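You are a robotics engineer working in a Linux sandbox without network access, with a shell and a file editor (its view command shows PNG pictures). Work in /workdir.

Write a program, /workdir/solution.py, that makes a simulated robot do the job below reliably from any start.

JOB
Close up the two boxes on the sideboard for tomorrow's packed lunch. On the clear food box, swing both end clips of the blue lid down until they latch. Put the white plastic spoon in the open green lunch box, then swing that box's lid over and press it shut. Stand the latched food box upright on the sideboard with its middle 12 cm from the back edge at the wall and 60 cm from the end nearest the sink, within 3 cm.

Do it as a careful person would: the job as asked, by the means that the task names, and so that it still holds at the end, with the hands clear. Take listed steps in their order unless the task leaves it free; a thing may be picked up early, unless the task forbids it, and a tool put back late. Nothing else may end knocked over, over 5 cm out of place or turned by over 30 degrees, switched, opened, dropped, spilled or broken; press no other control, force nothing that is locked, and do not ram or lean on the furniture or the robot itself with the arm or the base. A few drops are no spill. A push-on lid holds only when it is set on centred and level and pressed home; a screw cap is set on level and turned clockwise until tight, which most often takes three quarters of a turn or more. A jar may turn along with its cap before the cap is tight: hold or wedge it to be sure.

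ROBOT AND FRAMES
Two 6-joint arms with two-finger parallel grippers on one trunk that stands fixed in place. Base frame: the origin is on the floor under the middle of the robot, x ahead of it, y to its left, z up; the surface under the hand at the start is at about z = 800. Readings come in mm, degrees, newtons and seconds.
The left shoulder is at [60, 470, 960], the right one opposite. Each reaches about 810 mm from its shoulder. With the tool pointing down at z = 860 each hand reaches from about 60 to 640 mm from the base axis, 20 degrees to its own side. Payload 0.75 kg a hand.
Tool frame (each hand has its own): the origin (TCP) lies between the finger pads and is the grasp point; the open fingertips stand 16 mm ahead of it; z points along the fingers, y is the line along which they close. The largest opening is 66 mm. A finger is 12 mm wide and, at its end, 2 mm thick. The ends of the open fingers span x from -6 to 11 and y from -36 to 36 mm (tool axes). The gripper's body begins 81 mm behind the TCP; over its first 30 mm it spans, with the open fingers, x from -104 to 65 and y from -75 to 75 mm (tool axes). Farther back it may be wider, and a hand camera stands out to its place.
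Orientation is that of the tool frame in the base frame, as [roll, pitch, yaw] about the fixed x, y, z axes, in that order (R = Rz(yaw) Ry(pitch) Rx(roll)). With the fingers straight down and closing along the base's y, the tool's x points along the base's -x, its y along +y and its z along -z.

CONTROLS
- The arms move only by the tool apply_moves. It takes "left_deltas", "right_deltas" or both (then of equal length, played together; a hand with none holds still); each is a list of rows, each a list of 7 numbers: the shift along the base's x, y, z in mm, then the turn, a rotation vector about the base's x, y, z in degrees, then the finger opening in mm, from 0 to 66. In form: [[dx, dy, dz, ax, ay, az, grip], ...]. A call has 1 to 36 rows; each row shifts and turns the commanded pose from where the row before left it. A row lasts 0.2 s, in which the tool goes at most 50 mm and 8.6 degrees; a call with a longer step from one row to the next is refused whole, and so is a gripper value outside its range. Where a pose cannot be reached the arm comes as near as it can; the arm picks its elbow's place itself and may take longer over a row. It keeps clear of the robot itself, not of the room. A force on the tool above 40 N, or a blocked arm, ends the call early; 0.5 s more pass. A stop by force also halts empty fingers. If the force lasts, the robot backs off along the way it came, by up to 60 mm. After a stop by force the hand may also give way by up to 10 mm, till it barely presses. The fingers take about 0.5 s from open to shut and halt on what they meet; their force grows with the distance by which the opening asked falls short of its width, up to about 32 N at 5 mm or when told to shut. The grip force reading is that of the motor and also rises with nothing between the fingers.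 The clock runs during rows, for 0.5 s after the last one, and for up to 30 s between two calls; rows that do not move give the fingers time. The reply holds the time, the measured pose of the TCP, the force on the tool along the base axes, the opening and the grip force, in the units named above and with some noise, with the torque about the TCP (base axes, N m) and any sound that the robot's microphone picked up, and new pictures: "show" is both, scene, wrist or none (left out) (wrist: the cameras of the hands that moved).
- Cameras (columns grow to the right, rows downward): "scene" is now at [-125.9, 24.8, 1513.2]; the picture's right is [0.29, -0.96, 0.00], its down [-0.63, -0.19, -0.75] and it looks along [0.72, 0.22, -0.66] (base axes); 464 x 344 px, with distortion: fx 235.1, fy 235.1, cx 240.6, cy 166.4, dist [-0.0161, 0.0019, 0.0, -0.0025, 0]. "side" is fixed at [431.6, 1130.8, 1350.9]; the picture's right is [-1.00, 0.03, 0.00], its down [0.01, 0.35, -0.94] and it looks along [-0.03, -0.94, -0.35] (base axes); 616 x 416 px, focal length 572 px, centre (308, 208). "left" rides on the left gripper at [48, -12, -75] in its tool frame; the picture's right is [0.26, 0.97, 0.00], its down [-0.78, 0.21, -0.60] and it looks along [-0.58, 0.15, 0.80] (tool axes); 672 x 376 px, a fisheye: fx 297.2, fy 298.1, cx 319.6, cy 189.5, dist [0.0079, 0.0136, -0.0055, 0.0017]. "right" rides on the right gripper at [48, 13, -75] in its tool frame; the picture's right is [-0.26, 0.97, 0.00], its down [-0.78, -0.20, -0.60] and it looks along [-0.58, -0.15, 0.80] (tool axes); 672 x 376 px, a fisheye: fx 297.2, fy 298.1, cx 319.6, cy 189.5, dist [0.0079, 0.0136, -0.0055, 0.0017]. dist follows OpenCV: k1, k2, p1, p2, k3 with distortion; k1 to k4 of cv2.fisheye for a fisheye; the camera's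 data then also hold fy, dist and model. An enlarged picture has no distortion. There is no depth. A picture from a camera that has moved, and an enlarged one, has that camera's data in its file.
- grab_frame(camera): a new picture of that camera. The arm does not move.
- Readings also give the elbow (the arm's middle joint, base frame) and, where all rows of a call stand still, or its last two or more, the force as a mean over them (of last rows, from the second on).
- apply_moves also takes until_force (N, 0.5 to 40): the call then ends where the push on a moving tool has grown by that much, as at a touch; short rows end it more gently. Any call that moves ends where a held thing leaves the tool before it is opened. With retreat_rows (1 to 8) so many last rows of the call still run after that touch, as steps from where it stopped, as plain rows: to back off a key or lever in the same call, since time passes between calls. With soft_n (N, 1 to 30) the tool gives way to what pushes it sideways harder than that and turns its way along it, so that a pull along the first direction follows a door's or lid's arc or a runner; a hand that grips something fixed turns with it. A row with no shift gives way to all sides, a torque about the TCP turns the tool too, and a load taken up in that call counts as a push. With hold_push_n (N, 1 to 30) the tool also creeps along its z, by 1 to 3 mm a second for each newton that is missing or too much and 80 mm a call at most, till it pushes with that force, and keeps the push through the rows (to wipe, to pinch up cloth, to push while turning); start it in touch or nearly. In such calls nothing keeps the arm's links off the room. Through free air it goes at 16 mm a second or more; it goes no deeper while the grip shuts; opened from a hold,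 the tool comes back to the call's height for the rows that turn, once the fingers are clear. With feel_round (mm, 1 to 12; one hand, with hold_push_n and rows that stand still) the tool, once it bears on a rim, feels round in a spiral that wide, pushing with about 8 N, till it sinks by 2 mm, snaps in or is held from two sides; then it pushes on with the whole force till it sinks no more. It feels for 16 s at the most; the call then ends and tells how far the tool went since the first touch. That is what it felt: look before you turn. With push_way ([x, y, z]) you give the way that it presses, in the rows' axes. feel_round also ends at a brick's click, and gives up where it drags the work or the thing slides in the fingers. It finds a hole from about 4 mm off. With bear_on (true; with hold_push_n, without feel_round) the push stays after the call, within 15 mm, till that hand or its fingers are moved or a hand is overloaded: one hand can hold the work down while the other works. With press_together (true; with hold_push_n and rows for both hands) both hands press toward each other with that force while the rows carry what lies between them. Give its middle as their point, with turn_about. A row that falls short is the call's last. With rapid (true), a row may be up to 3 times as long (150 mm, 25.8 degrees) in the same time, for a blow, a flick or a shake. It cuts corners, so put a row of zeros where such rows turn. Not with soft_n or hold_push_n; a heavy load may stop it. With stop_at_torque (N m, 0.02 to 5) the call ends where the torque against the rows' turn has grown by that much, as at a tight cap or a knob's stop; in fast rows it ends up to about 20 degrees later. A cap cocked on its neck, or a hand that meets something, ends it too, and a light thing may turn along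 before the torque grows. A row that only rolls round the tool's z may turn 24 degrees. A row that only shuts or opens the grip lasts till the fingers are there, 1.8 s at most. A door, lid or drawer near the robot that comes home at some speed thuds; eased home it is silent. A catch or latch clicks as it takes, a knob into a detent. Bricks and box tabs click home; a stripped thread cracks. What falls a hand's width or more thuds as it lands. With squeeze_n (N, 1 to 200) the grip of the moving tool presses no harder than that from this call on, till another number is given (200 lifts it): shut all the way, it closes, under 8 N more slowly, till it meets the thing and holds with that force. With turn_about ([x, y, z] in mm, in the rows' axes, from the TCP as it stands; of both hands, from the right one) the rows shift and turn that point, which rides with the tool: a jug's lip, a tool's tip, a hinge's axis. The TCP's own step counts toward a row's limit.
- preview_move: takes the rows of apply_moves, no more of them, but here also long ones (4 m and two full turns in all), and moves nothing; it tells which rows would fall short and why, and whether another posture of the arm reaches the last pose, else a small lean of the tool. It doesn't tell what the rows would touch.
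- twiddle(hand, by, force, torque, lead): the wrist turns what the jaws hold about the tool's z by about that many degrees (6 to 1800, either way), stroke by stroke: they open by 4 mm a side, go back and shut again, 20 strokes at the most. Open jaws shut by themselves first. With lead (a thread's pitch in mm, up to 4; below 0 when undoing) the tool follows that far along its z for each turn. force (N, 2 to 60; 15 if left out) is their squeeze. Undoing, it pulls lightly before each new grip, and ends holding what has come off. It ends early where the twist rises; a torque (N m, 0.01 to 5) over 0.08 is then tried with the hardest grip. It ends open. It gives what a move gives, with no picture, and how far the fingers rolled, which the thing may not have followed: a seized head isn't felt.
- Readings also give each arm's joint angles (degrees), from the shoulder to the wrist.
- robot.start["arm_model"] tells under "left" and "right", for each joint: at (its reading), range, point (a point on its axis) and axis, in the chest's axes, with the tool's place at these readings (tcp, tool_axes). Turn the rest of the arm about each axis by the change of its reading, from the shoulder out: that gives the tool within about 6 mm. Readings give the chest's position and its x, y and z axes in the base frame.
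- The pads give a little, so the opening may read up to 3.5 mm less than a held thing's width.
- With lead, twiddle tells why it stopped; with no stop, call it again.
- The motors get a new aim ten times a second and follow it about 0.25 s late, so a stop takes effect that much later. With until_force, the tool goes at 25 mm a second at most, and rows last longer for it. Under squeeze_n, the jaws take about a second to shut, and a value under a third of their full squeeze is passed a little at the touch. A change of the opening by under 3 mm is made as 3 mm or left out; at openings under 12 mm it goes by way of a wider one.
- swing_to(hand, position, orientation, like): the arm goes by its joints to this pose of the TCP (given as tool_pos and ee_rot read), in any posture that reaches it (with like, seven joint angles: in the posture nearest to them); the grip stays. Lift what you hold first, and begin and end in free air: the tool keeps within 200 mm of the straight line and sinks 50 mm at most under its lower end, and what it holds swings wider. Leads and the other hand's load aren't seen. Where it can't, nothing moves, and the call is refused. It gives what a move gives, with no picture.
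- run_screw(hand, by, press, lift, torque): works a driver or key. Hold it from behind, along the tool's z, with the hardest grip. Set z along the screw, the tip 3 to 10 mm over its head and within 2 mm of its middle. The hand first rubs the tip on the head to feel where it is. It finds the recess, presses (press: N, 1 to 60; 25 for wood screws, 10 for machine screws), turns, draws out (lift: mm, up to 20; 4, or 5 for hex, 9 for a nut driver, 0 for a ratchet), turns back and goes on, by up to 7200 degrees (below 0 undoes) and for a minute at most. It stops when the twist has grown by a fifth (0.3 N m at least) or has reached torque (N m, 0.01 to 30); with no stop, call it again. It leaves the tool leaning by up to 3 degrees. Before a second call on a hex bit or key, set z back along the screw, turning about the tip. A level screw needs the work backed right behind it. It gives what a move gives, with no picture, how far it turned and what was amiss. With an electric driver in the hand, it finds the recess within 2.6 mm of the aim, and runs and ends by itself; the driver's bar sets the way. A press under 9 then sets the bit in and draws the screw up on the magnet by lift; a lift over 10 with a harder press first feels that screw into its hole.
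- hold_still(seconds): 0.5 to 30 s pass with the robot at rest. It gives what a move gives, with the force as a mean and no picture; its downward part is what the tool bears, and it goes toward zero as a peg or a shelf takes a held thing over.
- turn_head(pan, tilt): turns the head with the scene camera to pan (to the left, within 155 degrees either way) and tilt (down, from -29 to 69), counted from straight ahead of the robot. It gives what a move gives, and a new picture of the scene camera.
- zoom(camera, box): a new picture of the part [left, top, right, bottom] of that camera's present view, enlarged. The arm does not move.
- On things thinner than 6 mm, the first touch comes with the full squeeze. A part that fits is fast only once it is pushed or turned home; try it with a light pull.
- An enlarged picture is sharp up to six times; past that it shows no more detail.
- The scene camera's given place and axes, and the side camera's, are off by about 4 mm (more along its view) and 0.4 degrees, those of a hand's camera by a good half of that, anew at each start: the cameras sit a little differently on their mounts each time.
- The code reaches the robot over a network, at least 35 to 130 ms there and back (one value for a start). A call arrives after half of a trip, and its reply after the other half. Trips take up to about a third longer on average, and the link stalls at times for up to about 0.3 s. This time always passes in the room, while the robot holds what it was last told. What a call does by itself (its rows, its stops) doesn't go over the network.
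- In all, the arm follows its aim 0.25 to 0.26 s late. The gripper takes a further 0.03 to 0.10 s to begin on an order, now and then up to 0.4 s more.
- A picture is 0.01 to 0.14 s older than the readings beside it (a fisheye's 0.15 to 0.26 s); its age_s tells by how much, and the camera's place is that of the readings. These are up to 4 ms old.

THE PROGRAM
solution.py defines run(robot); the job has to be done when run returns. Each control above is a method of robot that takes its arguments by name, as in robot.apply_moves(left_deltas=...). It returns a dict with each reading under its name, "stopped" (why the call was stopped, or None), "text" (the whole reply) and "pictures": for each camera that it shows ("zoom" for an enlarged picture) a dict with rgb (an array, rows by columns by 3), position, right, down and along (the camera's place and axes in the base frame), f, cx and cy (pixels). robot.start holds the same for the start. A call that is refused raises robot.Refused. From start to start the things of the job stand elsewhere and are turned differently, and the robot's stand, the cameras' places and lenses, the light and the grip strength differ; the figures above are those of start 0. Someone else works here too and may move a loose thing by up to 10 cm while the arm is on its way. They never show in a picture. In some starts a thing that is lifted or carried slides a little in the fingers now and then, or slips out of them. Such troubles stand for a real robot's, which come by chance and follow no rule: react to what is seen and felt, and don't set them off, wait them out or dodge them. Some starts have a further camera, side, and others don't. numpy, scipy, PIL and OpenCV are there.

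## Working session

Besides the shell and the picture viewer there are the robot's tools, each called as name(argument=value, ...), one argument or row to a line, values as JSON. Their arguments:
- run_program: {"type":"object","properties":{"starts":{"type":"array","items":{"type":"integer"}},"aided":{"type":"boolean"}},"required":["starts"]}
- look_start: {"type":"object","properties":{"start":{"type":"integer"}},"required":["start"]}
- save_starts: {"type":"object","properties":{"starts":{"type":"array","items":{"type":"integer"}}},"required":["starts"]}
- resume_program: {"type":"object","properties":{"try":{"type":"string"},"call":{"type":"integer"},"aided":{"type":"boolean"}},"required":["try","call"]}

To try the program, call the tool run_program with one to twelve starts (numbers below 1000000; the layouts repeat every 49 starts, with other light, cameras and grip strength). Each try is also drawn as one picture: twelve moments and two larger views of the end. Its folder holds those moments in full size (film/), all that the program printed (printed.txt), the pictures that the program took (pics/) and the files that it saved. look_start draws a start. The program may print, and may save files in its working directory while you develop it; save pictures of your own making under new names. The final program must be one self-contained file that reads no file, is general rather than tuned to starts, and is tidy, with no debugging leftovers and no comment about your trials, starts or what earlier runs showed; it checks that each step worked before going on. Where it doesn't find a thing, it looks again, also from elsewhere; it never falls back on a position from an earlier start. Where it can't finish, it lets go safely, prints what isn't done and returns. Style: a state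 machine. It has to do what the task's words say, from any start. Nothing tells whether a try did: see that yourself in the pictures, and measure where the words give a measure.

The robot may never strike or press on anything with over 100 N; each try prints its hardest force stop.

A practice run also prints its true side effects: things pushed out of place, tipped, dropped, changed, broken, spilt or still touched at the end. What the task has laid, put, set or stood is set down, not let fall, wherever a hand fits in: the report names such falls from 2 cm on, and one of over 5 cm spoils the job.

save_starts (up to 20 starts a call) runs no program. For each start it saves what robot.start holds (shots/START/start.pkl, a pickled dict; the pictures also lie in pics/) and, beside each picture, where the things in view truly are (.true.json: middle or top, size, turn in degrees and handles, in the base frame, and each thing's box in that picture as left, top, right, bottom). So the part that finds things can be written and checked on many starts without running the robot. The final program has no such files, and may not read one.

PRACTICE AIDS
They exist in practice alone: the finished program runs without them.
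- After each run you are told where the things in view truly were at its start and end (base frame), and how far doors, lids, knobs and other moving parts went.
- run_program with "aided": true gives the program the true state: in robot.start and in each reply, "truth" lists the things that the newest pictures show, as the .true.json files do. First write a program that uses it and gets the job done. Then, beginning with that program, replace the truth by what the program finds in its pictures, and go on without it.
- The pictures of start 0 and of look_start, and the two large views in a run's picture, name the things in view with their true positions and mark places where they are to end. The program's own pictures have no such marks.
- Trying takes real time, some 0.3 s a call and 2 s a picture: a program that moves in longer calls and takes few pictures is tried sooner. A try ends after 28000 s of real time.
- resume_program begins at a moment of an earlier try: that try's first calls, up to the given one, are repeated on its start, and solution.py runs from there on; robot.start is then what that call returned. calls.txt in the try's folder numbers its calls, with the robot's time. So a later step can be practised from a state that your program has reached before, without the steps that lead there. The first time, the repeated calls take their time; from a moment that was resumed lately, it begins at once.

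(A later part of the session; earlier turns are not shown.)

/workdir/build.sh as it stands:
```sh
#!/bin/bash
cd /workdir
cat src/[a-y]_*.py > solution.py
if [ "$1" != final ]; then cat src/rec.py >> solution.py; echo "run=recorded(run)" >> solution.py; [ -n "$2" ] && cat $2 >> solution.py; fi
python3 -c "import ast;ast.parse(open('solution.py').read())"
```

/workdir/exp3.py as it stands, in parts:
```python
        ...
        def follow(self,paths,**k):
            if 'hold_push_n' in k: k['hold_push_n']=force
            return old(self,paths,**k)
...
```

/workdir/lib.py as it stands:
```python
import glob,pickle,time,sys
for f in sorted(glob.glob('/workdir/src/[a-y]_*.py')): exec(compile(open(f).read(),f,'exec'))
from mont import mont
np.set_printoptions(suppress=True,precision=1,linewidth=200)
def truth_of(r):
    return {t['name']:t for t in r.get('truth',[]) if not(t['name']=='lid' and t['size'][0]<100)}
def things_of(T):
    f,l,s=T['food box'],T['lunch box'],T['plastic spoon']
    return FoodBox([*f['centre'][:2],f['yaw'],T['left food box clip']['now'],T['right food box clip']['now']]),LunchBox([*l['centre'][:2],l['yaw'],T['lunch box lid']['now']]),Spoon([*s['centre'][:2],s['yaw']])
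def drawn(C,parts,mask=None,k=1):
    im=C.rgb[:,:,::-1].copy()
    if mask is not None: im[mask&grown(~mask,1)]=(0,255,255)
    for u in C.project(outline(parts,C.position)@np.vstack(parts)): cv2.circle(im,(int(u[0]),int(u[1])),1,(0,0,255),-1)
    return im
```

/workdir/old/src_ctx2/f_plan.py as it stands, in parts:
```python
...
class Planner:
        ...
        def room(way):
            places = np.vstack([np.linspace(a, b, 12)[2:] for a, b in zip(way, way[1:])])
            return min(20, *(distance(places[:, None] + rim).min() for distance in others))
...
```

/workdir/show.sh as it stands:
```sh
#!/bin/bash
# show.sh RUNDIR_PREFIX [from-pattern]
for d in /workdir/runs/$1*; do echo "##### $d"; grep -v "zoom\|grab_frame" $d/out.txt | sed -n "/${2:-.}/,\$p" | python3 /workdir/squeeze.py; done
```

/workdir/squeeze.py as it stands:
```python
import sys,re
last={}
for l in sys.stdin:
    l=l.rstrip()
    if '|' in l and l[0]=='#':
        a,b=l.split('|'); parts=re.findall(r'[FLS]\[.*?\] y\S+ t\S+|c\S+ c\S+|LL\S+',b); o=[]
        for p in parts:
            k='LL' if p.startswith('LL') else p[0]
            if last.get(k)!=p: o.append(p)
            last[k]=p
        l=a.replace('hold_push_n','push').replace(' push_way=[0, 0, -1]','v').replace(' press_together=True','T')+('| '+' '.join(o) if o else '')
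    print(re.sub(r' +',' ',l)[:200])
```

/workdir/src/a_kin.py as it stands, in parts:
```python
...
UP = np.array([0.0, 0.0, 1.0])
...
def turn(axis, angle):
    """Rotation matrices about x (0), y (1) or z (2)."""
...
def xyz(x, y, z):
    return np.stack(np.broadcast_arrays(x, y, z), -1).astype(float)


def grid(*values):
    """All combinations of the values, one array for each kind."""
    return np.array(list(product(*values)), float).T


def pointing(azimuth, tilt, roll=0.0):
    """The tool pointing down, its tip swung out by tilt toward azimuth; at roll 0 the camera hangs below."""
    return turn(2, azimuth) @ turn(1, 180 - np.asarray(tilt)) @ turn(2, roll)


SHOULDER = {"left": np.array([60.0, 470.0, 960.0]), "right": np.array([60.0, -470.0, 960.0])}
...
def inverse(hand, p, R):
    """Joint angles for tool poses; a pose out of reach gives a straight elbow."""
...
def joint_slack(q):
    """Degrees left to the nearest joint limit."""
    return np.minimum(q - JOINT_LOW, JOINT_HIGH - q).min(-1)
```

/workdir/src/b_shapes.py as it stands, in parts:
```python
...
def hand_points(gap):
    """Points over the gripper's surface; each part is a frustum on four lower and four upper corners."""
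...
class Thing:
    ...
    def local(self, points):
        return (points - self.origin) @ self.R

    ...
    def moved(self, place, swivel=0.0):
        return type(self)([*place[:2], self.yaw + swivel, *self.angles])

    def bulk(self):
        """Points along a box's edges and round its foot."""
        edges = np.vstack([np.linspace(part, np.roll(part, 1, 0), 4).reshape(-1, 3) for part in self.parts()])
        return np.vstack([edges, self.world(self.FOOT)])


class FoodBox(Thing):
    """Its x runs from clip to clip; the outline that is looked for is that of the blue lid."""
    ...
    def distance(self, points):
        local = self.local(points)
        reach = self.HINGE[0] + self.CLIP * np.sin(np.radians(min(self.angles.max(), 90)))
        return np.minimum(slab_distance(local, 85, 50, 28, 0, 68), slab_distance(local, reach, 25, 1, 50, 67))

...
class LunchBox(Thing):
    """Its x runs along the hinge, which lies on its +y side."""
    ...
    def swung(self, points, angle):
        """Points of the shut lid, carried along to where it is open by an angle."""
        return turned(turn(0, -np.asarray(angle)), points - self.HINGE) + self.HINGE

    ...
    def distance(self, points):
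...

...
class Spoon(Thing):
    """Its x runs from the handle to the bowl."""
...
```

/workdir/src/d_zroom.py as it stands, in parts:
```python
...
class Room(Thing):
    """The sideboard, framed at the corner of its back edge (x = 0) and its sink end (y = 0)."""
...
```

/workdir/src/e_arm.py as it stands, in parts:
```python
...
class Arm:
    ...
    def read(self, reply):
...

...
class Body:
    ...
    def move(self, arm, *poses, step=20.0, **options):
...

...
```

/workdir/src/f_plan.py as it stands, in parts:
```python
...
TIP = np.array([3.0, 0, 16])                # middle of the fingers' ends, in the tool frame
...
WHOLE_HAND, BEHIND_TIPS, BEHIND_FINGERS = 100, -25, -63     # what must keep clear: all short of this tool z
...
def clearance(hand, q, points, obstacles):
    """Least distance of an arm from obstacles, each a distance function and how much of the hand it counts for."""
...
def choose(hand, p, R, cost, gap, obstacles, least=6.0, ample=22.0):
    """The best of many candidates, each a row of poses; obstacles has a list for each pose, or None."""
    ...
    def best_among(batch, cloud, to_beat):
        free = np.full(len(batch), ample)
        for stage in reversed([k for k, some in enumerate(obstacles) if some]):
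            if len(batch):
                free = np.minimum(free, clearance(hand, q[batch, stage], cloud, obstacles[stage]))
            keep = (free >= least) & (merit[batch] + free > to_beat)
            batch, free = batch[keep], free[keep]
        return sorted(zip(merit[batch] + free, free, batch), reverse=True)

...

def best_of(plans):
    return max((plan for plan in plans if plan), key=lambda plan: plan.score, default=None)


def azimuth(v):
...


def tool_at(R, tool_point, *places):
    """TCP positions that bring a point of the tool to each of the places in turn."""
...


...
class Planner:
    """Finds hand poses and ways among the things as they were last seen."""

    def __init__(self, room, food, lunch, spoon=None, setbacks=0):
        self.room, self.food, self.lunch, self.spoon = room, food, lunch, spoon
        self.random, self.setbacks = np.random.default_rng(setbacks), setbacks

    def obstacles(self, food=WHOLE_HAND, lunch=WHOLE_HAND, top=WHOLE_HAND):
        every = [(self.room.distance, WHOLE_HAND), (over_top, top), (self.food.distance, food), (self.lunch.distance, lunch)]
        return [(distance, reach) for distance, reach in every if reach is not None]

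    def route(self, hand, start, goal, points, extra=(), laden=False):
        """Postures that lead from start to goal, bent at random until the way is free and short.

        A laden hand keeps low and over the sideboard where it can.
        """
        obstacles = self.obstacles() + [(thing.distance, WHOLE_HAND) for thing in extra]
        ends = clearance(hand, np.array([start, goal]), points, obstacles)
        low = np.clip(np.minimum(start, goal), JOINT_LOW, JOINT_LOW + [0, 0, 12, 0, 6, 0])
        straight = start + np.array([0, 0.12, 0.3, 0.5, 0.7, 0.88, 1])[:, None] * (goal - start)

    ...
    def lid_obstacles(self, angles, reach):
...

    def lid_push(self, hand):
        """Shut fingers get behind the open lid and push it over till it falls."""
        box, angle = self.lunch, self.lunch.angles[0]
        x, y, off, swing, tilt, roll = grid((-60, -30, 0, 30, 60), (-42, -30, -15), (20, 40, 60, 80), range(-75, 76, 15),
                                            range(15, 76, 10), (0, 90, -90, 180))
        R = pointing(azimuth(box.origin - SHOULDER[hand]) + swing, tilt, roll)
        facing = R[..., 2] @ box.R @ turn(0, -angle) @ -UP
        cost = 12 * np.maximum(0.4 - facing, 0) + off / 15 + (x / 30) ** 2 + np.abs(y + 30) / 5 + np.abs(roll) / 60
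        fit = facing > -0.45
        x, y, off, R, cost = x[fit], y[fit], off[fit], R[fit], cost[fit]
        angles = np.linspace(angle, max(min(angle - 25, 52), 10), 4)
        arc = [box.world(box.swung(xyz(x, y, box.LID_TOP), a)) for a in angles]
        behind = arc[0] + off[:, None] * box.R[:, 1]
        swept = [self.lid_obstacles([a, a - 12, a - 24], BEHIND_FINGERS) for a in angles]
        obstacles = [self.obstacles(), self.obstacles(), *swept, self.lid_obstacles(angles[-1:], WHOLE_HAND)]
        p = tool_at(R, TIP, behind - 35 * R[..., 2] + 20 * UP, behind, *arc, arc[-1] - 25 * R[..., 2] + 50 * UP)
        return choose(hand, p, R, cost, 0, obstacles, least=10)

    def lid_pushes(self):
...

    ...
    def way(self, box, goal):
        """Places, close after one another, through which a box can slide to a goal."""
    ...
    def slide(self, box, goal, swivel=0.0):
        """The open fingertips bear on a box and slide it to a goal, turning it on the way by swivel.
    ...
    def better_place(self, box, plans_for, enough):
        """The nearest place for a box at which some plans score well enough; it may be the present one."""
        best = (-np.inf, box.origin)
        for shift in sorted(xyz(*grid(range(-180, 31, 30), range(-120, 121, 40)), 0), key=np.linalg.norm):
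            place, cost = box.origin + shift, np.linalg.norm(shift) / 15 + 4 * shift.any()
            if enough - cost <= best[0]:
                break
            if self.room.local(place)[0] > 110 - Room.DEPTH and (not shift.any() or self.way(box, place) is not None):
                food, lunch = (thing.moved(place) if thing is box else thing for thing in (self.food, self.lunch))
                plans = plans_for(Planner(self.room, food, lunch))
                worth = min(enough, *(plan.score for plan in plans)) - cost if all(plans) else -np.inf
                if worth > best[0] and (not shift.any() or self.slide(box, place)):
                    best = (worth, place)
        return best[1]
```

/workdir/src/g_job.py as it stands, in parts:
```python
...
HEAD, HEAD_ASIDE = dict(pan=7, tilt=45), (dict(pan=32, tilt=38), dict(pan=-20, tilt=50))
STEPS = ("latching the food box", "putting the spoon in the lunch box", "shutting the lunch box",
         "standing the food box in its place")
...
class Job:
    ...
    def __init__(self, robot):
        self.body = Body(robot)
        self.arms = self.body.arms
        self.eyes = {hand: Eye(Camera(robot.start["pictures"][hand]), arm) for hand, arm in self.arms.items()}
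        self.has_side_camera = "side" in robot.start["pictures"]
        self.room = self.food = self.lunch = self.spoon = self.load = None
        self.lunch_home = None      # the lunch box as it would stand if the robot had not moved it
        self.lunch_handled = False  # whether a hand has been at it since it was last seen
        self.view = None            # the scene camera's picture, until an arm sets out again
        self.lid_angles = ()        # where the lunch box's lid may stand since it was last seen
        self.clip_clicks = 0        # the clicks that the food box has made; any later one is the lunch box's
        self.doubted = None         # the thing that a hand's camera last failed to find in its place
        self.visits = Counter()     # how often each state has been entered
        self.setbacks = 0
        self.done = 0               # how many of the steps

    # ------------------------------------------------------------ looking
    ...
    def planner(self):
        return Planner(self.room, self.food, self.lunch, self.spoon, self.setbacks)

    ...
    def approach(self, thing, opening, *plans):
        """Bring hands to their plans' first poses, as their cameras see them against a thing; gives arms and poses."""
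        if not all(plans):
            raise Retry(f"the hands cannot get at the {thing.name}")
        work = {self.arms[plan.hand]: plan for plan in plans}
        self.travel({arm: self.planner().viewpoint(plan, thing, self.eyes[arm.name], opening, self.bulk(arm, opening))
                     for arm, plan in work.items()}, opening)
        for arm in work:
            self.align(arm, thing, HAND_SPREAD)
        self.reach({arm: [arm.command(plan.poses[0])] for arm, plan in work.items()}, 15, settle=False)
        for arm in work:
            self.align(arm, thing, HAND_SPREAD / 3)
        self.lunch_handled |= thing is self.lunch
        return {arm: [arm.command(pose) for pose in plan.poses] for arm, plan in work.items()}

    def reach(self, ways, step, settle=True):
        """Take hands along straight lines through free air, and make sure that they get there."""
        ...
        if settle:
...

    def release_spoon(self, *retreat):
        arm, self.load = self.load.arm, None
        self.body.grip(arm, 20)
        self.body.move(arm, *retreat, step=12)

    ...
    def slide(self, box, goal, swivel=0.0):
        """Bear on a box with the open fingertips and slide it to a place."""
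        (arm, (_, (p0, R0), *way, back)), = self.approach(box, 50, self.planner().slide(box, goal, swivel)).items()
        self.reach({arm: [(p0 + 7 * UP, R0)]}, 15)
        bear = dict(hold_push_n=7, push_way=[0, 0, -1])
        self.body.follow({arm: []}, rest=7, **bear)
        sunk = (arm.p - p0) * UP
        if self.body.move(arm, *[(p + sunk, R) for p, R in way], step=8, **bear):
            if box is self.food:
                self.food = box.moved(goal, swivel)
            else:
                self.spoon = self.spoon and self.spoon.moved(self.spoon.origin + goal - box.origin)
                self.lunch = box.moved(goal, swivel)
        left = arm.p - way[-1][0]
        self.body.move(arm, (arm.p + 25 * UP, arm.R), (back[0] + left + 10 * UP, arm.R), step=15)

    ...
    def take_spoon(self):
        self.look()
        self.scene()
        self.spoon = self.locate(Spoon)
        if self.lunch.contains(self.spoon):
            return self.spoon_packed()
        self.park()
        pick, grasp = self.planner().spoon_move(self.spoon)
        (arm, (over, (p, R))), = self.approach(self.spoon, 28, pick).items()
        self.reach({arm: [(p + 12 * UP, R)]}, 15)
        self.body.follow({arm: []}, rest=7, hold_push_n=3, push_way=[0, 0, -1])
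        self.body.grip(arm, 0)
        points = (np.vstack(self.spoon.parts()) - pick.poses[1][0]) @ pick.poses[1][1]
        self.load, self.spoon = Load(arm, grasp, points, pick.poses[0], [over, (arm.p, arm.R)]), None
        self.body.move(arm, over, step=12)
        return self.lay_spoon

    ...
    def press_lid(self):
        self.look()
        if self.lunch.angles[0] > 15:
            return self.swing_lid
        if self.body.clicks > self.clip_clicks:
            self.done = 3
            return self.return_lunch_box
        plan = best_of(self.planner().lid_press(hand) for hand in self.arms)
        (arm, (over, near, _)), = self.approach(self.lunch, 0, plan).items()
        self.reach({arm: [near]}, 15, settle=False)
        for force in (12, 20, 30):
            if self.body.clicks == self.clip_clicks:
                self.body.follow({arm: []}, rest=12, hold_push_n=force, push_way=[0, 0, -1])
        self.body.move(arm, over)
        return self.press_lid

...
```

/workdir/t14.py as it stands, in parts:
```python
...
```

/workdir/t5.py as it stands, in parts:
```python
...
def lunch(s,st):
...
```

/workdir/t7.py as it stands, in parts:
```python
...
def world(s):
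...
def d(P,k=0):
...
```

```bash
cd /workdir && cat > t31.py <<'E'
from t7 import *
rs,cl,fs,ls,ss=pickle.load(open('w197.pkl','rb'))
R_=Room(rs); R_.clutter=cl; F=FoodBox(fs); L=LunchBox(ls); S=Spoon(ss)
def lid_push(self, hand,xs,ys,swings,tilts,rolls,offs):
        box, angle = self.lunch, self.lunch.angles[0]
        g=grid(xs,ys,offs,swings,tilts,rolls)
        x, y, off, swing, tilt, roll = g
        R = pointing(azimuth(box.origin - SHOULDER[hand]) + swing, tilt, roll)
        facing = R[..., 2] @ box.R @ turn(0, -angle) @ -UP
        cost = 12 * np.maximum(0.4 - facing, 0) + off / 15 + (x / 40) ** 2 + np.abs(y + 30) / 5 + np.abs(roll) / 60
        fit = facing > -0.45
        x, y, off, R, cost = x[fit], y[fit], off[fit], R[fit], cost[fit]
        angles = np.linspace(angle, max(min(angle - 25, 52), 10), 4)
        arc = [box.world(box.swung(xyz(x, y, box.LID_TOP), a)) for a in angles]
        behind = arc[0] + off[:, None] * box.R[:, 1]
        swept = [self.lid_obstacles([a, a - 12, a - 24], BEHIND_FINGERS) for a in angles]
        obstacles = [self.obstacles(), self.obstacles(), *swept, self.lid_obstacles(angles[-1:], WHOLE_HAND)]
        p = tool_at(R, TIP, behind - 35 * R[..., 2] + 20 * UP, behind, *arc, arc[-1] - 25 * R[..., 2] + 50 * UP)
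        pl=choose(hand, p, R, cost, 0, obstacles, least=10)
        if pl:
            k=np.argmin(np.abs(p[:,1]-pl.poses[1][0]).sum(1)+np.abs(R-pl.poses[1][1]).sum((1,2)))
            q=inverse(hand,np.array([a for a,b in pl.poses]),pl.poses[0][1][None])
            return d(pl)+' %s facing %.2f slack %.0f'%(g[:,fit][:,k],facing[fit][k],joint_slack(q).min())
for dx in (-60,-90,-120,-140):
  for dy in (0,40):
    Q=Planner(R_,F,L.moved(L.origin+[dx,dy,0])); t=time.time()
    print(dx,dy,lid_push(Q,'left',(-75,-60,-30),(-42,-30,-15),range(-80,-19,10),range(55,101,10),(0,45,-45,90,-90,135,-135,180),(20,40,60)),'%.1f'%(time.time()-t),flush=True)
E
python3 t31.py
```

```text
-60 0 None 0.0
-60 40 None 0.0
-90 0 None 0.0
-90 40 None 0.1
-120 0 None 0.2
-120 40 None 0.2
-140 0 l 12 c22( -77,75) [-75. -42.  60. -40.  75.   0.] facing -0.45 slack 11 0.3
-140 40 l  8 c13( -83,65) [-75. -42.  40. -50.  65.   0.] facing -0.38 slack 13 0.4
```

```bash
cd /workdir && cat > t32.py <<'E'
exec(open('t31.py').read().split('for dx in')[0])
_choose=choose
def choose(hand,p,R,cost,gap,obstacles,least=6,ample=22):
    R2=np.broadcast_to(R[:,None],p.shape+(3,)); q=inverse(hand,p,R2); s=joint_slack(q)
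    print('  n',len(p),'reach ok per stage',(s>2).sum(0),'all',(s.min(1)>2).sum())
    k=np.flatnonzero(s.min(1)>2)[:3000]
    if len(k):
        c=np.array([clearance(hand,q[k,st],hand_points(0),obstacles[st]) for st in range(len(obstacles))]).T
        print('  ok',(c>least).sum(0),'best',c[c.min(1).argmax()],q[k[c.min(1).argmax()],1])
    else:
        b=s.min(1).argmax(); print('  best q',q[b,1],p[b,1])
    return None
for dx in (-90,-120,-140):
    Q=Planner(R_,F,L.moved(L.origin+[dx,0,0])); t=time.time()
    print(dx,lid_push(Q,'left',(-75,-60,-30),(-42,-30,-15),range(-80,-19,10),range(55,101,10),(0,45,-45,90,-90,135,-135,180),(20,40,60)),'%.1f'%(time.time()-t),flush=True)
E
python3 t32.py
```

```text
  n 4536 reach ok per stage [ 156   72  747 1482 2346 3315 3228] all 42
  ok [ 0  0  5 14 31 38 27] best [-1.2 -1.2 14.5 14.5 14.5 14.5 12.1] [  -8.1   74.9   39.7 -105.3   70.5 -151.8]
-90 None 0.2
  n 4752 reach ok per stage [ 743  571 1449 2427 3432 4401 4080] all 486
  ok [ 17   3 188 280 331 341 389] best [13.7  9.8 17.2 18.6 19.9 23.4 26.2] [ -8.4  76.5  25.8 -89.8  66.8 101.3]
-120 None 1.8
  n 4968 reach ok per stage [1206 1137 2373 3231 4137 4728 4713] all 1018
  ok [154  15 504 635 676 685 837] best [35.4 21.5 31.3 35.2 39.4 44.8 34.1] [ -7.7  69.   33.5 -78.8  67.1  97.5]
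-140 None 3.6
```

```bash
cd /workdir && python3 - <<'E'
import re
s=open('src/f_plan.py').read()
# choose becomes a method with leeway
a=s.index('def choose(hand'); b=s.index('def best_of(')
ch=s[a:b]; s=s[:a]+s[b:]
ch=ch.rstrip()+'\n'
ch=ch.replace('def choose(hand,','def choose(self, hand,').replace('(free >= least)','(free >= least - self.leeway)')
ch=''.join(('    '+l if l.strip() else l) for l in ch.splitlines(True))
s=s.replace('    def route(self, hand',ch+'\n    def route(self, hand')
s=re.sub(r'(?<![ .]def )(?<!\.)\bchoose\(hand','self.choose(hand',s)
s=s.replace('''    """Finds hand poses and ways among the things as they were last seen."""

    def __init__(self, room, food, lunch, spoon=None, setbacks=0):
        self.room, self.food, self.lunch, self.spoon = room, food, lunch, spoon
        self.random, self.setbacks = np.random.default_rng(setbacks), setbacks
''','''    """Finds hand poses and ways among the things as they were last seen; leeway lets a hand come that much closer."""

    def __init__(self, room, food, lunch, spoon=None, setbacks=0, leeway=0):
        self.room, self.food, self.lunch, self.spoon = room, food, lunch, spoon
        self.random, self.setbacks, self.leeway = np.random.default_rng(setbacks), setbacks, leeway
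''')
s=s.replace("grid((-60, -30, 0, 30, 60), (-42, -30, -15)","grid(range(-75, 76, 25), (-42, -30, -15)")
s=s.replace("off / 15 + (x / 30) ** 2","off / 15 + (x / 32) ** 2")
old=s[s.index("        for shift in sorted(xyz(*grid(range(-180"):s.index("                worth = min(enough")]
new='''        for shift in sorted(xyz(*grid(range(-200, 41, 20), range(-120, 121, 40)), 0), key=np.linalg.norm):
            place, cost = box.origin + shift, np.linalg.norm(shift) / 15 + 4 * shift.any()
            if enough - cost <= best[0]:
                break
            from_front = Room.DEPTH + self.room.local(place)[0]
            cost += max(110 - from_front, 0) / 8
            if not shift.any() or from_front > 68 and self.way(box, place) is not None:
                food, lunch = (thing.moved(place) if thing is box else thing for thing in (self.food, self.lunch))
                plans = plans_for(Planner(self.room, food, lunch, leeway=self.leeway))
'''
s=s.replace(old,new)
open('src/f_plan.py','w').write(s)
s=open('src/g_job.py').read()
s=s.replace("self.spoon, self.setbacks)","self.spoon, self.setbacks, self.leeway)")
s=s.replace("        self.setbacks = 0\n","        self.setbacks = 0\n        self.leeway = 0             # the clearance that has been given up for want of a plan\n")
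s=s.replace("""        if not all(plans):
            raise""","""        if not all(plans):
            self.leeway = min(self.leeway + 2, 6)
            raise""")
open('src/g_job.py','w').write(s)
E
grep -n "choose(" src/f_plan.py | cut -c1-150
cat > t33.py <<'E'
from t7 import *
rs,cl,fs,ls,ss=pickle.load(open('w197.pkl','rb'))
R_=Room(rs); R_.clutter=cl; F=FoodBox(fs); L=LunchBox(ls); S=Spoon(ss)
P=Planner(R_,F,L,S); t=time.time(); pl=P.better_place(L,Planner.lid_pushes,22); print(pl-L.origin,R_.local(pl),time.time()-t)
print(d(P.slide(L,pl)), d(Planner(R_,F,L.moved(pl)).lid_pushes()[0]))
E
python3 t33.py; (python3 t14.py 0 1 2 31 35 3 4 5 6 7 > a.txt &  python3 t14.py 8 9 10 11 12 13 14 15 16 17 > b.txt; wait; cat a.txt b.txt)
```

```text
70:    def choose(self, hand, p, R, cost, gap, obstacles, least=6.0, ample=22.0):
147:        return self.choose(hand, p[:, None], turn(2, yaw) @ grasp[1], cost, 8, [self.obstacles()], least=25, ample=50)
174:        return self.choose(hand, p[:, None], R, cost, 66, [self.obstacles()], least=15, ample=30)
183:        return self.choose(hand, tool_at(R, 2 * TIP - lowest_tip(R), *places), R, cost, 0, [self.obstacles(), near, near, near])
197:        return self.choose(hand, np.stack([p - 55 * R[..., 2], p], 1), R, cost, 24, [self.obstacles(top=BEHIND_TIPS)] * 2, ample=18)
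212:        return self.choose(hand, p[fit], self.lunch.R @ lay[fit] @ axes, cost[fit], 20, [self.obstacles(top=BEHIND_TIPS)] * 3, ample=18)
245:        return self.choose(hand, p, R, cost, 0, obstacles, least=10)
257:        return self.choose(hand, p, R, cost, 0, [self.obstacles(), self.obstacles(lunch=BEHIND_TIPS), None])
299:            plans.append(self.choose(hand, p, turns @ R[:, None], cost, 50, [
[-120.  -80.    0.] [-312.3 -382.5    0. ] 10.279500007629395
l 20 c 7( -12,20) r 12 c22(  66,65)
 0 Fx450 y -87 food [0. 0.] [34, 34] lunch [-120.  -40.] l 22 c12(  10,24) push l 22 c20( -85,75) facing -0.09 back l 36 c22(   1,20) stand r 33 c22(  19,32) 14s
 1 Fx550 y-102 food [-20.  40.] [27, 34] lunch [-160.  -40.] l 17 c10(  -3,28) push r 18 c22(  86,75) facing 0.06 back l 36 c22( -10,24) stand r 32 c22(  17,32) 16s
 2 Fx450 y -89 food [0. 0.] [30, 34] lunch [-100.    0.] l 22 c12(   4,24) push l 22 c20( -91,65) facing -0.08 back l 36 c22(   1,20) stand r 36 c22(   2,20) 12s
31 Fx450 y-102 food [0. 0.] [31, 34] lunch [-120.    0.] l 22 c12(  -0,20) push l 22 c20(-100,75) facing -0.09 back l 37 c22( -12,20) stand r 33 c22(  19,32) 16s
35 Fx500 y -91 food [0. 0.] [29, 34] lunch [-120.    0.] l 20 c10(  -1,20) push l 21 c22( -86,75) facing -0.15 back l 36 c22(  -4,20) stand r 33 c22(  23,32) 12s
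 3 Fx500 y  88 food [-40. -40.] [28, 34] lunch [0. 0.]  push l 35 c22(  33,75) facing 0.70 stand r 33 c22(  13,28) 5s
 4 Fx550 y -20 food [-20.  40.] [27, 34] lunch [0. 0.]  push l 33 c22( -71,65) facing 0.57 stand r 32 c22(  17,32) 5s
 5 Fx500 y  80 food [-60. -40.] [27, 34] lunch [0. 0.]  push l 35 c22(  30,75) facing 0.65 stand r 33 c22(  13,28) 8s
 6 Fx450 y  97 food [-60. -40.] [28, 34] lunch [0. 0.]  push l 35 c22(  41,65) facing 0.62 stand r 36 c22(   2,20) 8s
 7 Fx450 y-179 food [-40.   0.] [31, 34] lunch [0. 0.]  push r 30 c22(  82,65) facing 0.75 stand r 33 c22(  19,32) 3s
 8 Fx500 y  90 food [-80. -80.] [23, 34] lunch [0. 0.]  push l 35 c22(  23,75) facing 0.79 stand r 35 c22(  -1,28) 14s
 9 Fx500 y  86 food [20.  0.] [27, 30] lunch [0. 0.]  push l 35 c22(  36,75) facing 0.65 stand r 27 c22(  17,36) 3s
10 Fx450 y   5 food [0. 0.] [31, 34] lunch [0. 0.]  push l 35 c22( -71,65) facing 0.74 stand r 36 c22(   2,20) 2s
11 Fx500 y-154 food [-20.  40.] [29, 34] lunch [0. 0.]  push r 27 c22(  67,65) facing 0.46 stand r 33 c22(  23,32) 4s
12 Fx500 y   1 food [0. 0.] [29, 34] lunch [0. 0.]  push l 35 c22( -65,65) facing 0.69 stand r 33 c22(  23,32) 2s
13 Fx550 y 152 food [-60.  80.] [27, 34] lunch [0. 0.]  push l 28 c22(  -4,75) facing 0.32 stand r 32 c22(  17,32) 11s
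14 Fx450 y   2 food [-20. -40.] [28, 34] lunch [0. 0.]  push l 35 c22( -76,65) facing 0.75 stand r 36 c22(   2,20) 5s
15 Fx500 y 122 food [-60. -40.] [29, 34] lunch [0. 0.]  push l 35 c22(  51,55) facing 0.60 stand r 27 c22(  17,36) 7s
16 Fx500 y  90 food [20. 40.] [22, 32] lunch [0. 0.]  push l 35 c22(  42,65) facing 0.54 stand r 33 c22(  23,32) 12s
17 Fx500 y  37 food [0. 0.] [33, 34] lunch [0. 0.]  push l 35 c22( -56,65) facing 0.77 stand r 33 c22(  23,32) 2s
```

```bash
cd /workdir && python3 - <<'E'
s=open('src/f_plan.py').read()
s=s.replace('''            from_front = Room.DEPTH + self.room.local(place)[0]
            cost += max(110 - from_front, 0) / 8
            if not shift.any() or from_front > 68 and self.way(box, place) is not None:
                food, lunch = (thing.moved(place) if thing is box else thing for thing in (self.food, self.lunch))
''','''            food, lunch = (thing.moved(place) if thing is box else thing for thing in (self.food, self.lunch))
            from_front, apart = Room.DEPTH + self.room.local(place)[0], lunch.distance(food.bulk()).min()
            cost += max(110 - from_front, 0) / 8 + max(25 - apart, 0) / 3
            if not shift.any() or from_front > 68 and self.way(box, place) is not None:
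''')
open('src/f_plan.py','w').write(s)
E
python3 t33.py; for r in 205 199 212; do ./show.sh 027_start$r "== take" 2>/dev/null | sed '/== swing/,$d' | cut -c1-230; done
```

```text
[-160.   40.    0.] [-351.2 -262.1    0. ] 11.936145305633545
l 19 c 8( -15,16) l 17 c20( -80,55)
##### /workdir/runs/027_start205
== take_spoon
seen scene spoon [405.2 229.6 132.9] 0.92 1.00
#48 t98 l36 [356,292,864] F[0,2,5] g28 | F[494,-68,830] y89 t0 L[572,239,821] y86 t0 S[403,226,806] y133 t0 c0.0 c0.0 LL105.0
#49 t99 l5 [344,271,848] F[0,1,4] g28 
align left spoon [ 0. 8.8 -0.8 0.5 -0.4 3.2] 0.96 0.44 [-44. 15. 124. 39. 26. 153.]
#51 t101 l7 [380,222,868] F[-10,8,0] g28 
align left spoon [-1.1 7.8 -0.9 0.4 -0.2 3.4] 0.95 0.66 [-44. 20. 111. 25. 29. 169.]
#53 t103 l5 [402,219,830] F[-9,6,4] g28 
#54 t105 l7 [405,218,821] F[-7,4,10] g28 push=3v 
#55 t106 l3 [406,218,820] F[-2,1,5] g8 | S[407,229,806] y136 t1
#56 t109 l7 [376,223,863] F[-2,0,-2] g0 | S[381,223,806] y145 t0
 ! stopped in row 6 (left hand): the held thing left the tool; the commanded pose is now the measured one
== lay_spoon
== take_spoon
#57 t118 l36 [290,439,1035] F[2,-2,-8] g0 
#58 t120 l6 [273,470,1053] F[1,-1,-8] g0 
seen scene food box [496. -65.9 89.1 0.9 4.8] 0.99 1.00
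seen scene lunch box [574.9 242.9 85.2 104.7] 0.98 1.00
seen scene spoon [383.5 226.3 144.7] 0.94 1.00
#63 t130 l36 [325,250,858] F[2,-1,6] g28 
#64 t130 l2 [325,250,857] F[1,-2,7] g28 
align left spoon [-1.9 7.3 -0.4 0.5 -0. 2.8] 0.96 0.44 [-50. 18. 115. 28. 43. 147.]
#66 t132 l6 [368,208,870] F[-9,9,0] g28 
align left spoon [-2.6 6.1 -0.4 0.3 0. 3.3] 0.95 0.63 [-49. 26. 101. 23. 48. 156.]
#68 t134 l5 [382,219,828] F[1,-2,5] g28 
#69 t136 l4 [384,216,829] F[-2,3,-5] g28 
#70 t138 l7 [387,212,830] F[-1,1,6] g28 push=3v 
#71 t139 l3 [386,212,830] F[-4,3,4] g0 
#72 t141 l6 [363,216,855] F[3,-2,-9] g0 
== lay_spoon
== take_spoon
#73 t150 l36 [274,468,1049] F[3,0,-7] g0 
#74 t151 l2 [273,469,1050] F[3,-1,-5] g0 
seen scene food box [496. -65.9 89. 0.4 5. ] 0.99 1.00
seen scene lunch box [575. 242.9 85.1 104.8] 0.98 1.00
seen scene spoon [383.5 226.4 144.6] 0.94 1.00
#79 t161 l36 [326,252,859] F[1,-2,6] g28 
#80 t162 l2 [325,252,859] F[2,-2,7] g28 
align left spoon [-1.7 6.9 -0.7 0.7 0.3 3. ] 0.97 0.47 [-50. 18. 116. 28. 42. 146.]
#82 t164 l6 [366,208,871] F[-9,10,1] g28 
align left spoon [-2.2 5.9 -0.9 0.6 0.4 3.3] 0.96 0.63 [-49. 25. 101. 23. 48. 156.]
#84 t166 l5 [382,220,830] F[-1,0,4] g28 
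#85 t167 l4 [383,218,830] F[-8,10,2] g28 
#86 t169 l7 [384,216,821] F[-1,2,6] g28 push=3v 
#87 t170 l3 [385,215,821] F[2,-2,7] g8 | S[383,224,806] y146 t2
#88 t172 l7 [366,211,868] F[1,1,-10] g8 | S[364,220,852] y146 t3
== lay_spoon
#89 t187 l36 [437,268,1027] F[-12,5,-6] g8 | S[445,266,1017] y0 t21
#90 t192 l22 [577,241,956] F[-25,9,-6] g8 | S[576,245,944] y106 t19
align left lunch box [-1.9 4. 1.3 -1.7 1. 1.7] 0.98 0.33 [ -21. 53. 35. -10. 86. -123.]
#92 t194 l7 [575,240,884] F[-4,2,4] g8 | S[574,245,871] y107 t19
align left lunch box [-0.5 3.3 2.4 -1.8 0.9 1.9] 0.98 0.17 [ -22. 54. 47. -7. 73. -123.]
#94 t196 l5 [575,241,849] F[4,-1,5] g8 | S[574,246,836] y108 t19
#95 t198 l6 [576,238,824] F[0,0,10] g8 | L[574,238,821] y86 t0 S[574,243,811] y108 t20
#96 t199 l3 [574,239,819] F[-3,2,5] g20 | L[574,238,822] y86 t0 S[571,242,810] y108 t0
#97 t201 l8 [576,238,876] F[0,1,-9] g20 
#98 t212 l36 [585,248,949] F[9,-4,-5] g66 
#99 t214 l8 [577,268,948] F[11,-5,-3] g66 
align left lunch box [ 2.4 7.8 0.3 -3. 2. 2.2] 0.98 0.45 [-23. 47. 47. 3. 77. 123.]
seen left spoon [571.5 245.7 107.7] 0.96 1.00
##### /workdir/runs/027_start199
== take_spoon
seen scene spoon [391.4 132.5 221.1] 0.96 1.00
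#47 t93 l28 [341,91,843] F[-8,16,1] g28 | F[464,-135,830] y78 t0 L[587,199,822] y88 t0 S[393,137,806] y-139 t0 c0.0 c0.0 LL105.0
align left spoon [ -7.3 -17.9 -4.9 -1.8 0.8 0. ] 0.96 0.33 [-57. 45. 72. 9. 67. 78.]
#49 t95 l7 [384,138,872] F[10,-13,-5] g28 
align left spoon [ -6. -17.8 -6.3 -1.7 0.6 -0.6] 0.94 0.68 [-55. 41. 75. 23. 69. 74.]
#51 t97 l5 [396,152,836] F[1,-3,6] g28 
#52 t98 l4 [398,151,832] F[-10,14,2] g28 
#53 t99 l4 [398,149,835] F[-2,4,-4] g28 
#54 t101 l7 [401,146,833] F[1,-1,4] g28 push=3v 
#55 t103 l3 [401,146,833] F[3,-3,5] g0 
#56 t104 l6 [381,144,855] F[0,2,-8] g0 
== lay_spoon
== take_spoon
#57 t113 l31 [277,498,1060] F[-7,1,-8] g0 
seen scene food box [ 463.1 -140.2 78.2 0. 8.1] 0.99 1.00
seen scene lunch box [584.5 193.1 88. 104.6] 0.98 1.00
seen scene spoon [391.4 132.5 221.1] 0.96 1.00
#62 t123 l29 [339,91,845] F[-9,15,1] g28 
align left spoon [ -7.5 -17.8 -4.9 -1.8 1. -0.9] 0.96 0.33 [-57. 44. 73. 9. 66. 79.]
#64 t125 l7 [385,141,871] F[5,-7,-5] g28 
align left spoon [ -5.7 -17.3 -5.9 -1.7 0.6 -1. ] 0.94 0.72 [-55. 41. 75. 23. 69. 74.]
#66 t127 l5 [398,148,837] F[1,-4,5] g28 
#67 t128 l4 [397,151,834] F[2,-5,5] g28 
#68 t130 l7 [397,151,819] F[2,-4,5] g28 push=3v 
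#69 t132 l3 [397,151,818] F[-1,0,4] g8 | S[390,141,806] y-139 t2
#70 t134 l7 [385,136,872] F[0,2,-9] g8 | S[378,125,859] y-139 t2
== lay_spoon
#71 t147 l36 [482,237,1058] F[-15,5,-7] g8 | S[487,237,1052] y73 t29
#72 t149 l8 [587,235,956] F[-23,5,-4] g8 | S[588,235,946] y100 t11
align left lunch box [ -3.1 -12.6 -10.4 0.9 -1.8 -0.3] 0.98 0.27 [ -16. 47. 50. -27. 69. -107.]
#74 t151 l7 [586,205,897] F[-27,10,-3] g8 | S[585,206,886] y99 t1
align left lunch box [ -5.5 -11.2 -9.8 0.7 -1.5 -0.8] 0.98 0.16 [ -20. 58. 39. -19. 75. -115.]
#76 t153 l5 [588,205,860] F[6,-1,5] g8 | S[588,205,849] y100 t1
#77 t154 l4 [590,203,859] F[-26,10,-1] g8 | S[589,204,849] y100 t1
#78 t156 l6 [589,204,832] F[5,-2,6] g8 | S[588,204,821] y100 t1
#79 t158 l3 [589,203,832] F[15,-6,2] g20 | S[590,204,810] y98 t0
#80 t160 l8 [590,203,890] F[-3,1,-7] g20 
#81 t169 l36 [598,233,967] F[-20,7,-5] g66 
#82 t171 l9 [596,232,969] F[-29,13,-9] g66 
align left lunch box [ -6.1 -10.3 -7.1 -2.5 -2. 1.3] 0.99 0.46 [-23. 60. 20. -3. 92. 124.]
seen left spoon [585.9 198.1 98. ] 0.95 1.00
##### /workdir/runs/027_start212
== take_spoon
seen scene spoon [369.7 280.9 293.4] 0.93 1.00
#46 t86 l24 [354,308,866] F[0,2,5] g28 | F[519,-81,830] y93 t0 L[542,174,822] y93 t0 S[366,290,806] y-67 t0 c0.0 c0.0 LL105.0
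align left spoon [ 3.4 -10.6 1.3 -1.4 -0.3 -1.9] 0.96 0.69 [-15. 11. 127. -52. 31. -86.]
#48 t88 l7 [356,321,866] F[-12,7,0] g28 
align left spoon [ 3.7 -8.4 1.8 -0.9 -0.3 -1.7] 0.87 0.61 [ -24. 15. 115. -7. 44. -133.]
#50 t90 l5 [355,310,828] F[4,0,8] g28 
#51 t91 l4 [356,310,824] F[-7,4,3] g28 
#52 t92 l4 [357,310,824] F[-4,1,-6] g28 
#53 t94 l7 [361,307,825] F[-4,2,6] g28 push=3v 
#54 t96 l3 [361,307,825] F[-6,2,6] g0 
#55 t98 l6 [350,322,856] F[-1,-1,-12] g0 
== lay_spoon
== take_spoon
#56 t103 l24 [268,489,1045] F[0,-1,-10] g0 
seen scene food box [522.2 -88.7 93.4 0. 0.3] 0.99 1.00
seen scene lunch box [545.2 164.9 93.4 104.9] 0.97 1.00
seen scene spoon [369.7 280.7 293.3] 0.93 1.00
#61 t110 l23 [353,309,869] F[3,1,7] g28 
align left spoon [ 3.2 -10.5 0.6 -1.7 -0.6 -2. ] 0.97 0.71 [-15. 10. 128. -53. 31. -84.]
#63 t112 l7 [355,319,866] F[-13,7,0] g28 
align left spoon [ 3.4 -8.3 1. -1.3 -0.6 -1.8] 0.84 0.62 [ -24. 15. 115. -7. 44. -134.]
#65 t114 l5 [356,309,828] F[3,0,8] g28 
#66 t116 l7 [356,309,819] F[3,0,7] g28 push=3v 
#67 t118 l3 [356,309,819] F[4,-1,8] g9 | S[365,289,806] y-66 t0
#68 t120 l7 [353,319,867] F[-2,0,-12] g9 | S[363,300,854] y-65 t1
== lay_spoon
#69 t128 l19 [528,153,964] F[-22,10,-2] g9 | S[525,128,961] y-95 t25
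align left lunch box [ 2.4 -9. -1.4 0.2 -0.3 -1.9] 0.99 0.31 [ -24. 47. 50. -33. 74. -103.]
#71 t131 l8 [533,194,886] F[6,-2,6] g9 | S[531,173,874] y-96 t2
align left lunch box [ 1.4 -9.2 -1.9 0.1 -0.1 -1.9] 1.00 0.05 [ -27. 52. 51. -10. 74. -109.]
#73 t132 l5 [534,195,853] F[5,-2,6] g9 | S[531,174,841] y-96 t2
#74 t134 l6 [533,196,825] F[6,-3,6] g9 | S[530,175,812] y-96 t2
#75 t136 l3 [533,196,825] F[10,-5,1] g20 | S[530,174,810] y-96 t0
#76 t138 l8 [533,195,878] F[-2,1,-9] g20 
#77 t147 l36 [536,215,957] F[-22,12,-7] g66 
#78 t148 l2 [536,215,958] F[-23,12,-6] g66 
align left lunch box [ 3.5 -6.7 -0.8 0.6 1.2 -1.7] 0.93 0.54 [-27. 43. 53. -3. 75. 84.]
seen left spoon [532.8 162.9 264.3] 0.96 0.97
```

```bash
cd /workdir && python3 - <<'E'
s=open('src/g_job.py').read()
s=s.replace('''    def release_spoon(self''','''    def touch_down(self, arm, pose, force):
        """Lower a hand till it bears on something. It sets out downward, else the joints' friction passes for a touch."""
        p, R = pose
        self.reach({arm: [(p + 13 * UP, R)]}, 15)
        self.body.move(arm, (p + 4 * UP, R), step=4, rest=1)
        self.body.follow({arm: []}, rest=7, hold_push_n=force, push_way=DOWN)

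    def release_spoon(self''')
s=s.replace('''        self.reach({arm: [(p0 + 7 * UP, R0)]}, 15)
        bear = dict(hold_push_n=7, push_way=[0, 0, -1])
        self.body.follow({arm: []}, rest=7, **bear)
        sunk = (arm.p - p0) * UP
        if self.body.move(arm, *[(p + sunk, R) for p, R in way], step=8, **bear):''','''        self.touch_down(arm, (p0, R0), 7)
        sunk = (arm.p - p0) * UP
        if self.body.move(arm, *[(p + sunk, R) for p, R in way], step=8, hold_push_n=7, push_way=DOWN):''')
s=s.replace('''        (arm, (over, (p, R))), = self.approach(self.spoon, 28, pick).items()
        self.reach({arm: [(p + 12 * UP, R)]}, 15)
        self.body.follow({arm: []}, rest=7, hold_push_n=3, push_way=[0, 0, -1])
''','''        (arm, (over, down)), = self.approach(self.spoon, 28, pick).items()
        self.touch_down(arm, down, 3)
''')
s=s.replace("hold_push_n=force, push_way=[0, 0, -1])","hold_push_n=force, push_way=DOWN)")
s=s.replace("STEPS = (","DOWN = [0, 0, -1]\nSTEPS = (")
open('src/g_job.py','w').write(s)
E
grep -n "push_way" src/*.py; ./build.sh
```

```text
src/g_job.py:222:        self.body.follow({arm: []}, rest=7, hold_push_n=force, push_way=DOWN)
src/g_job.py:246:        if self.body.move(arm, *[(p + sunk, R) for p, R in way], step=8, hold_push_n=7, push_way=DOWN):
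src/g_job.py:354:                self.body.follow({arm: []}, rest=12, hold_push_n=force, push_way=DOWN)
```

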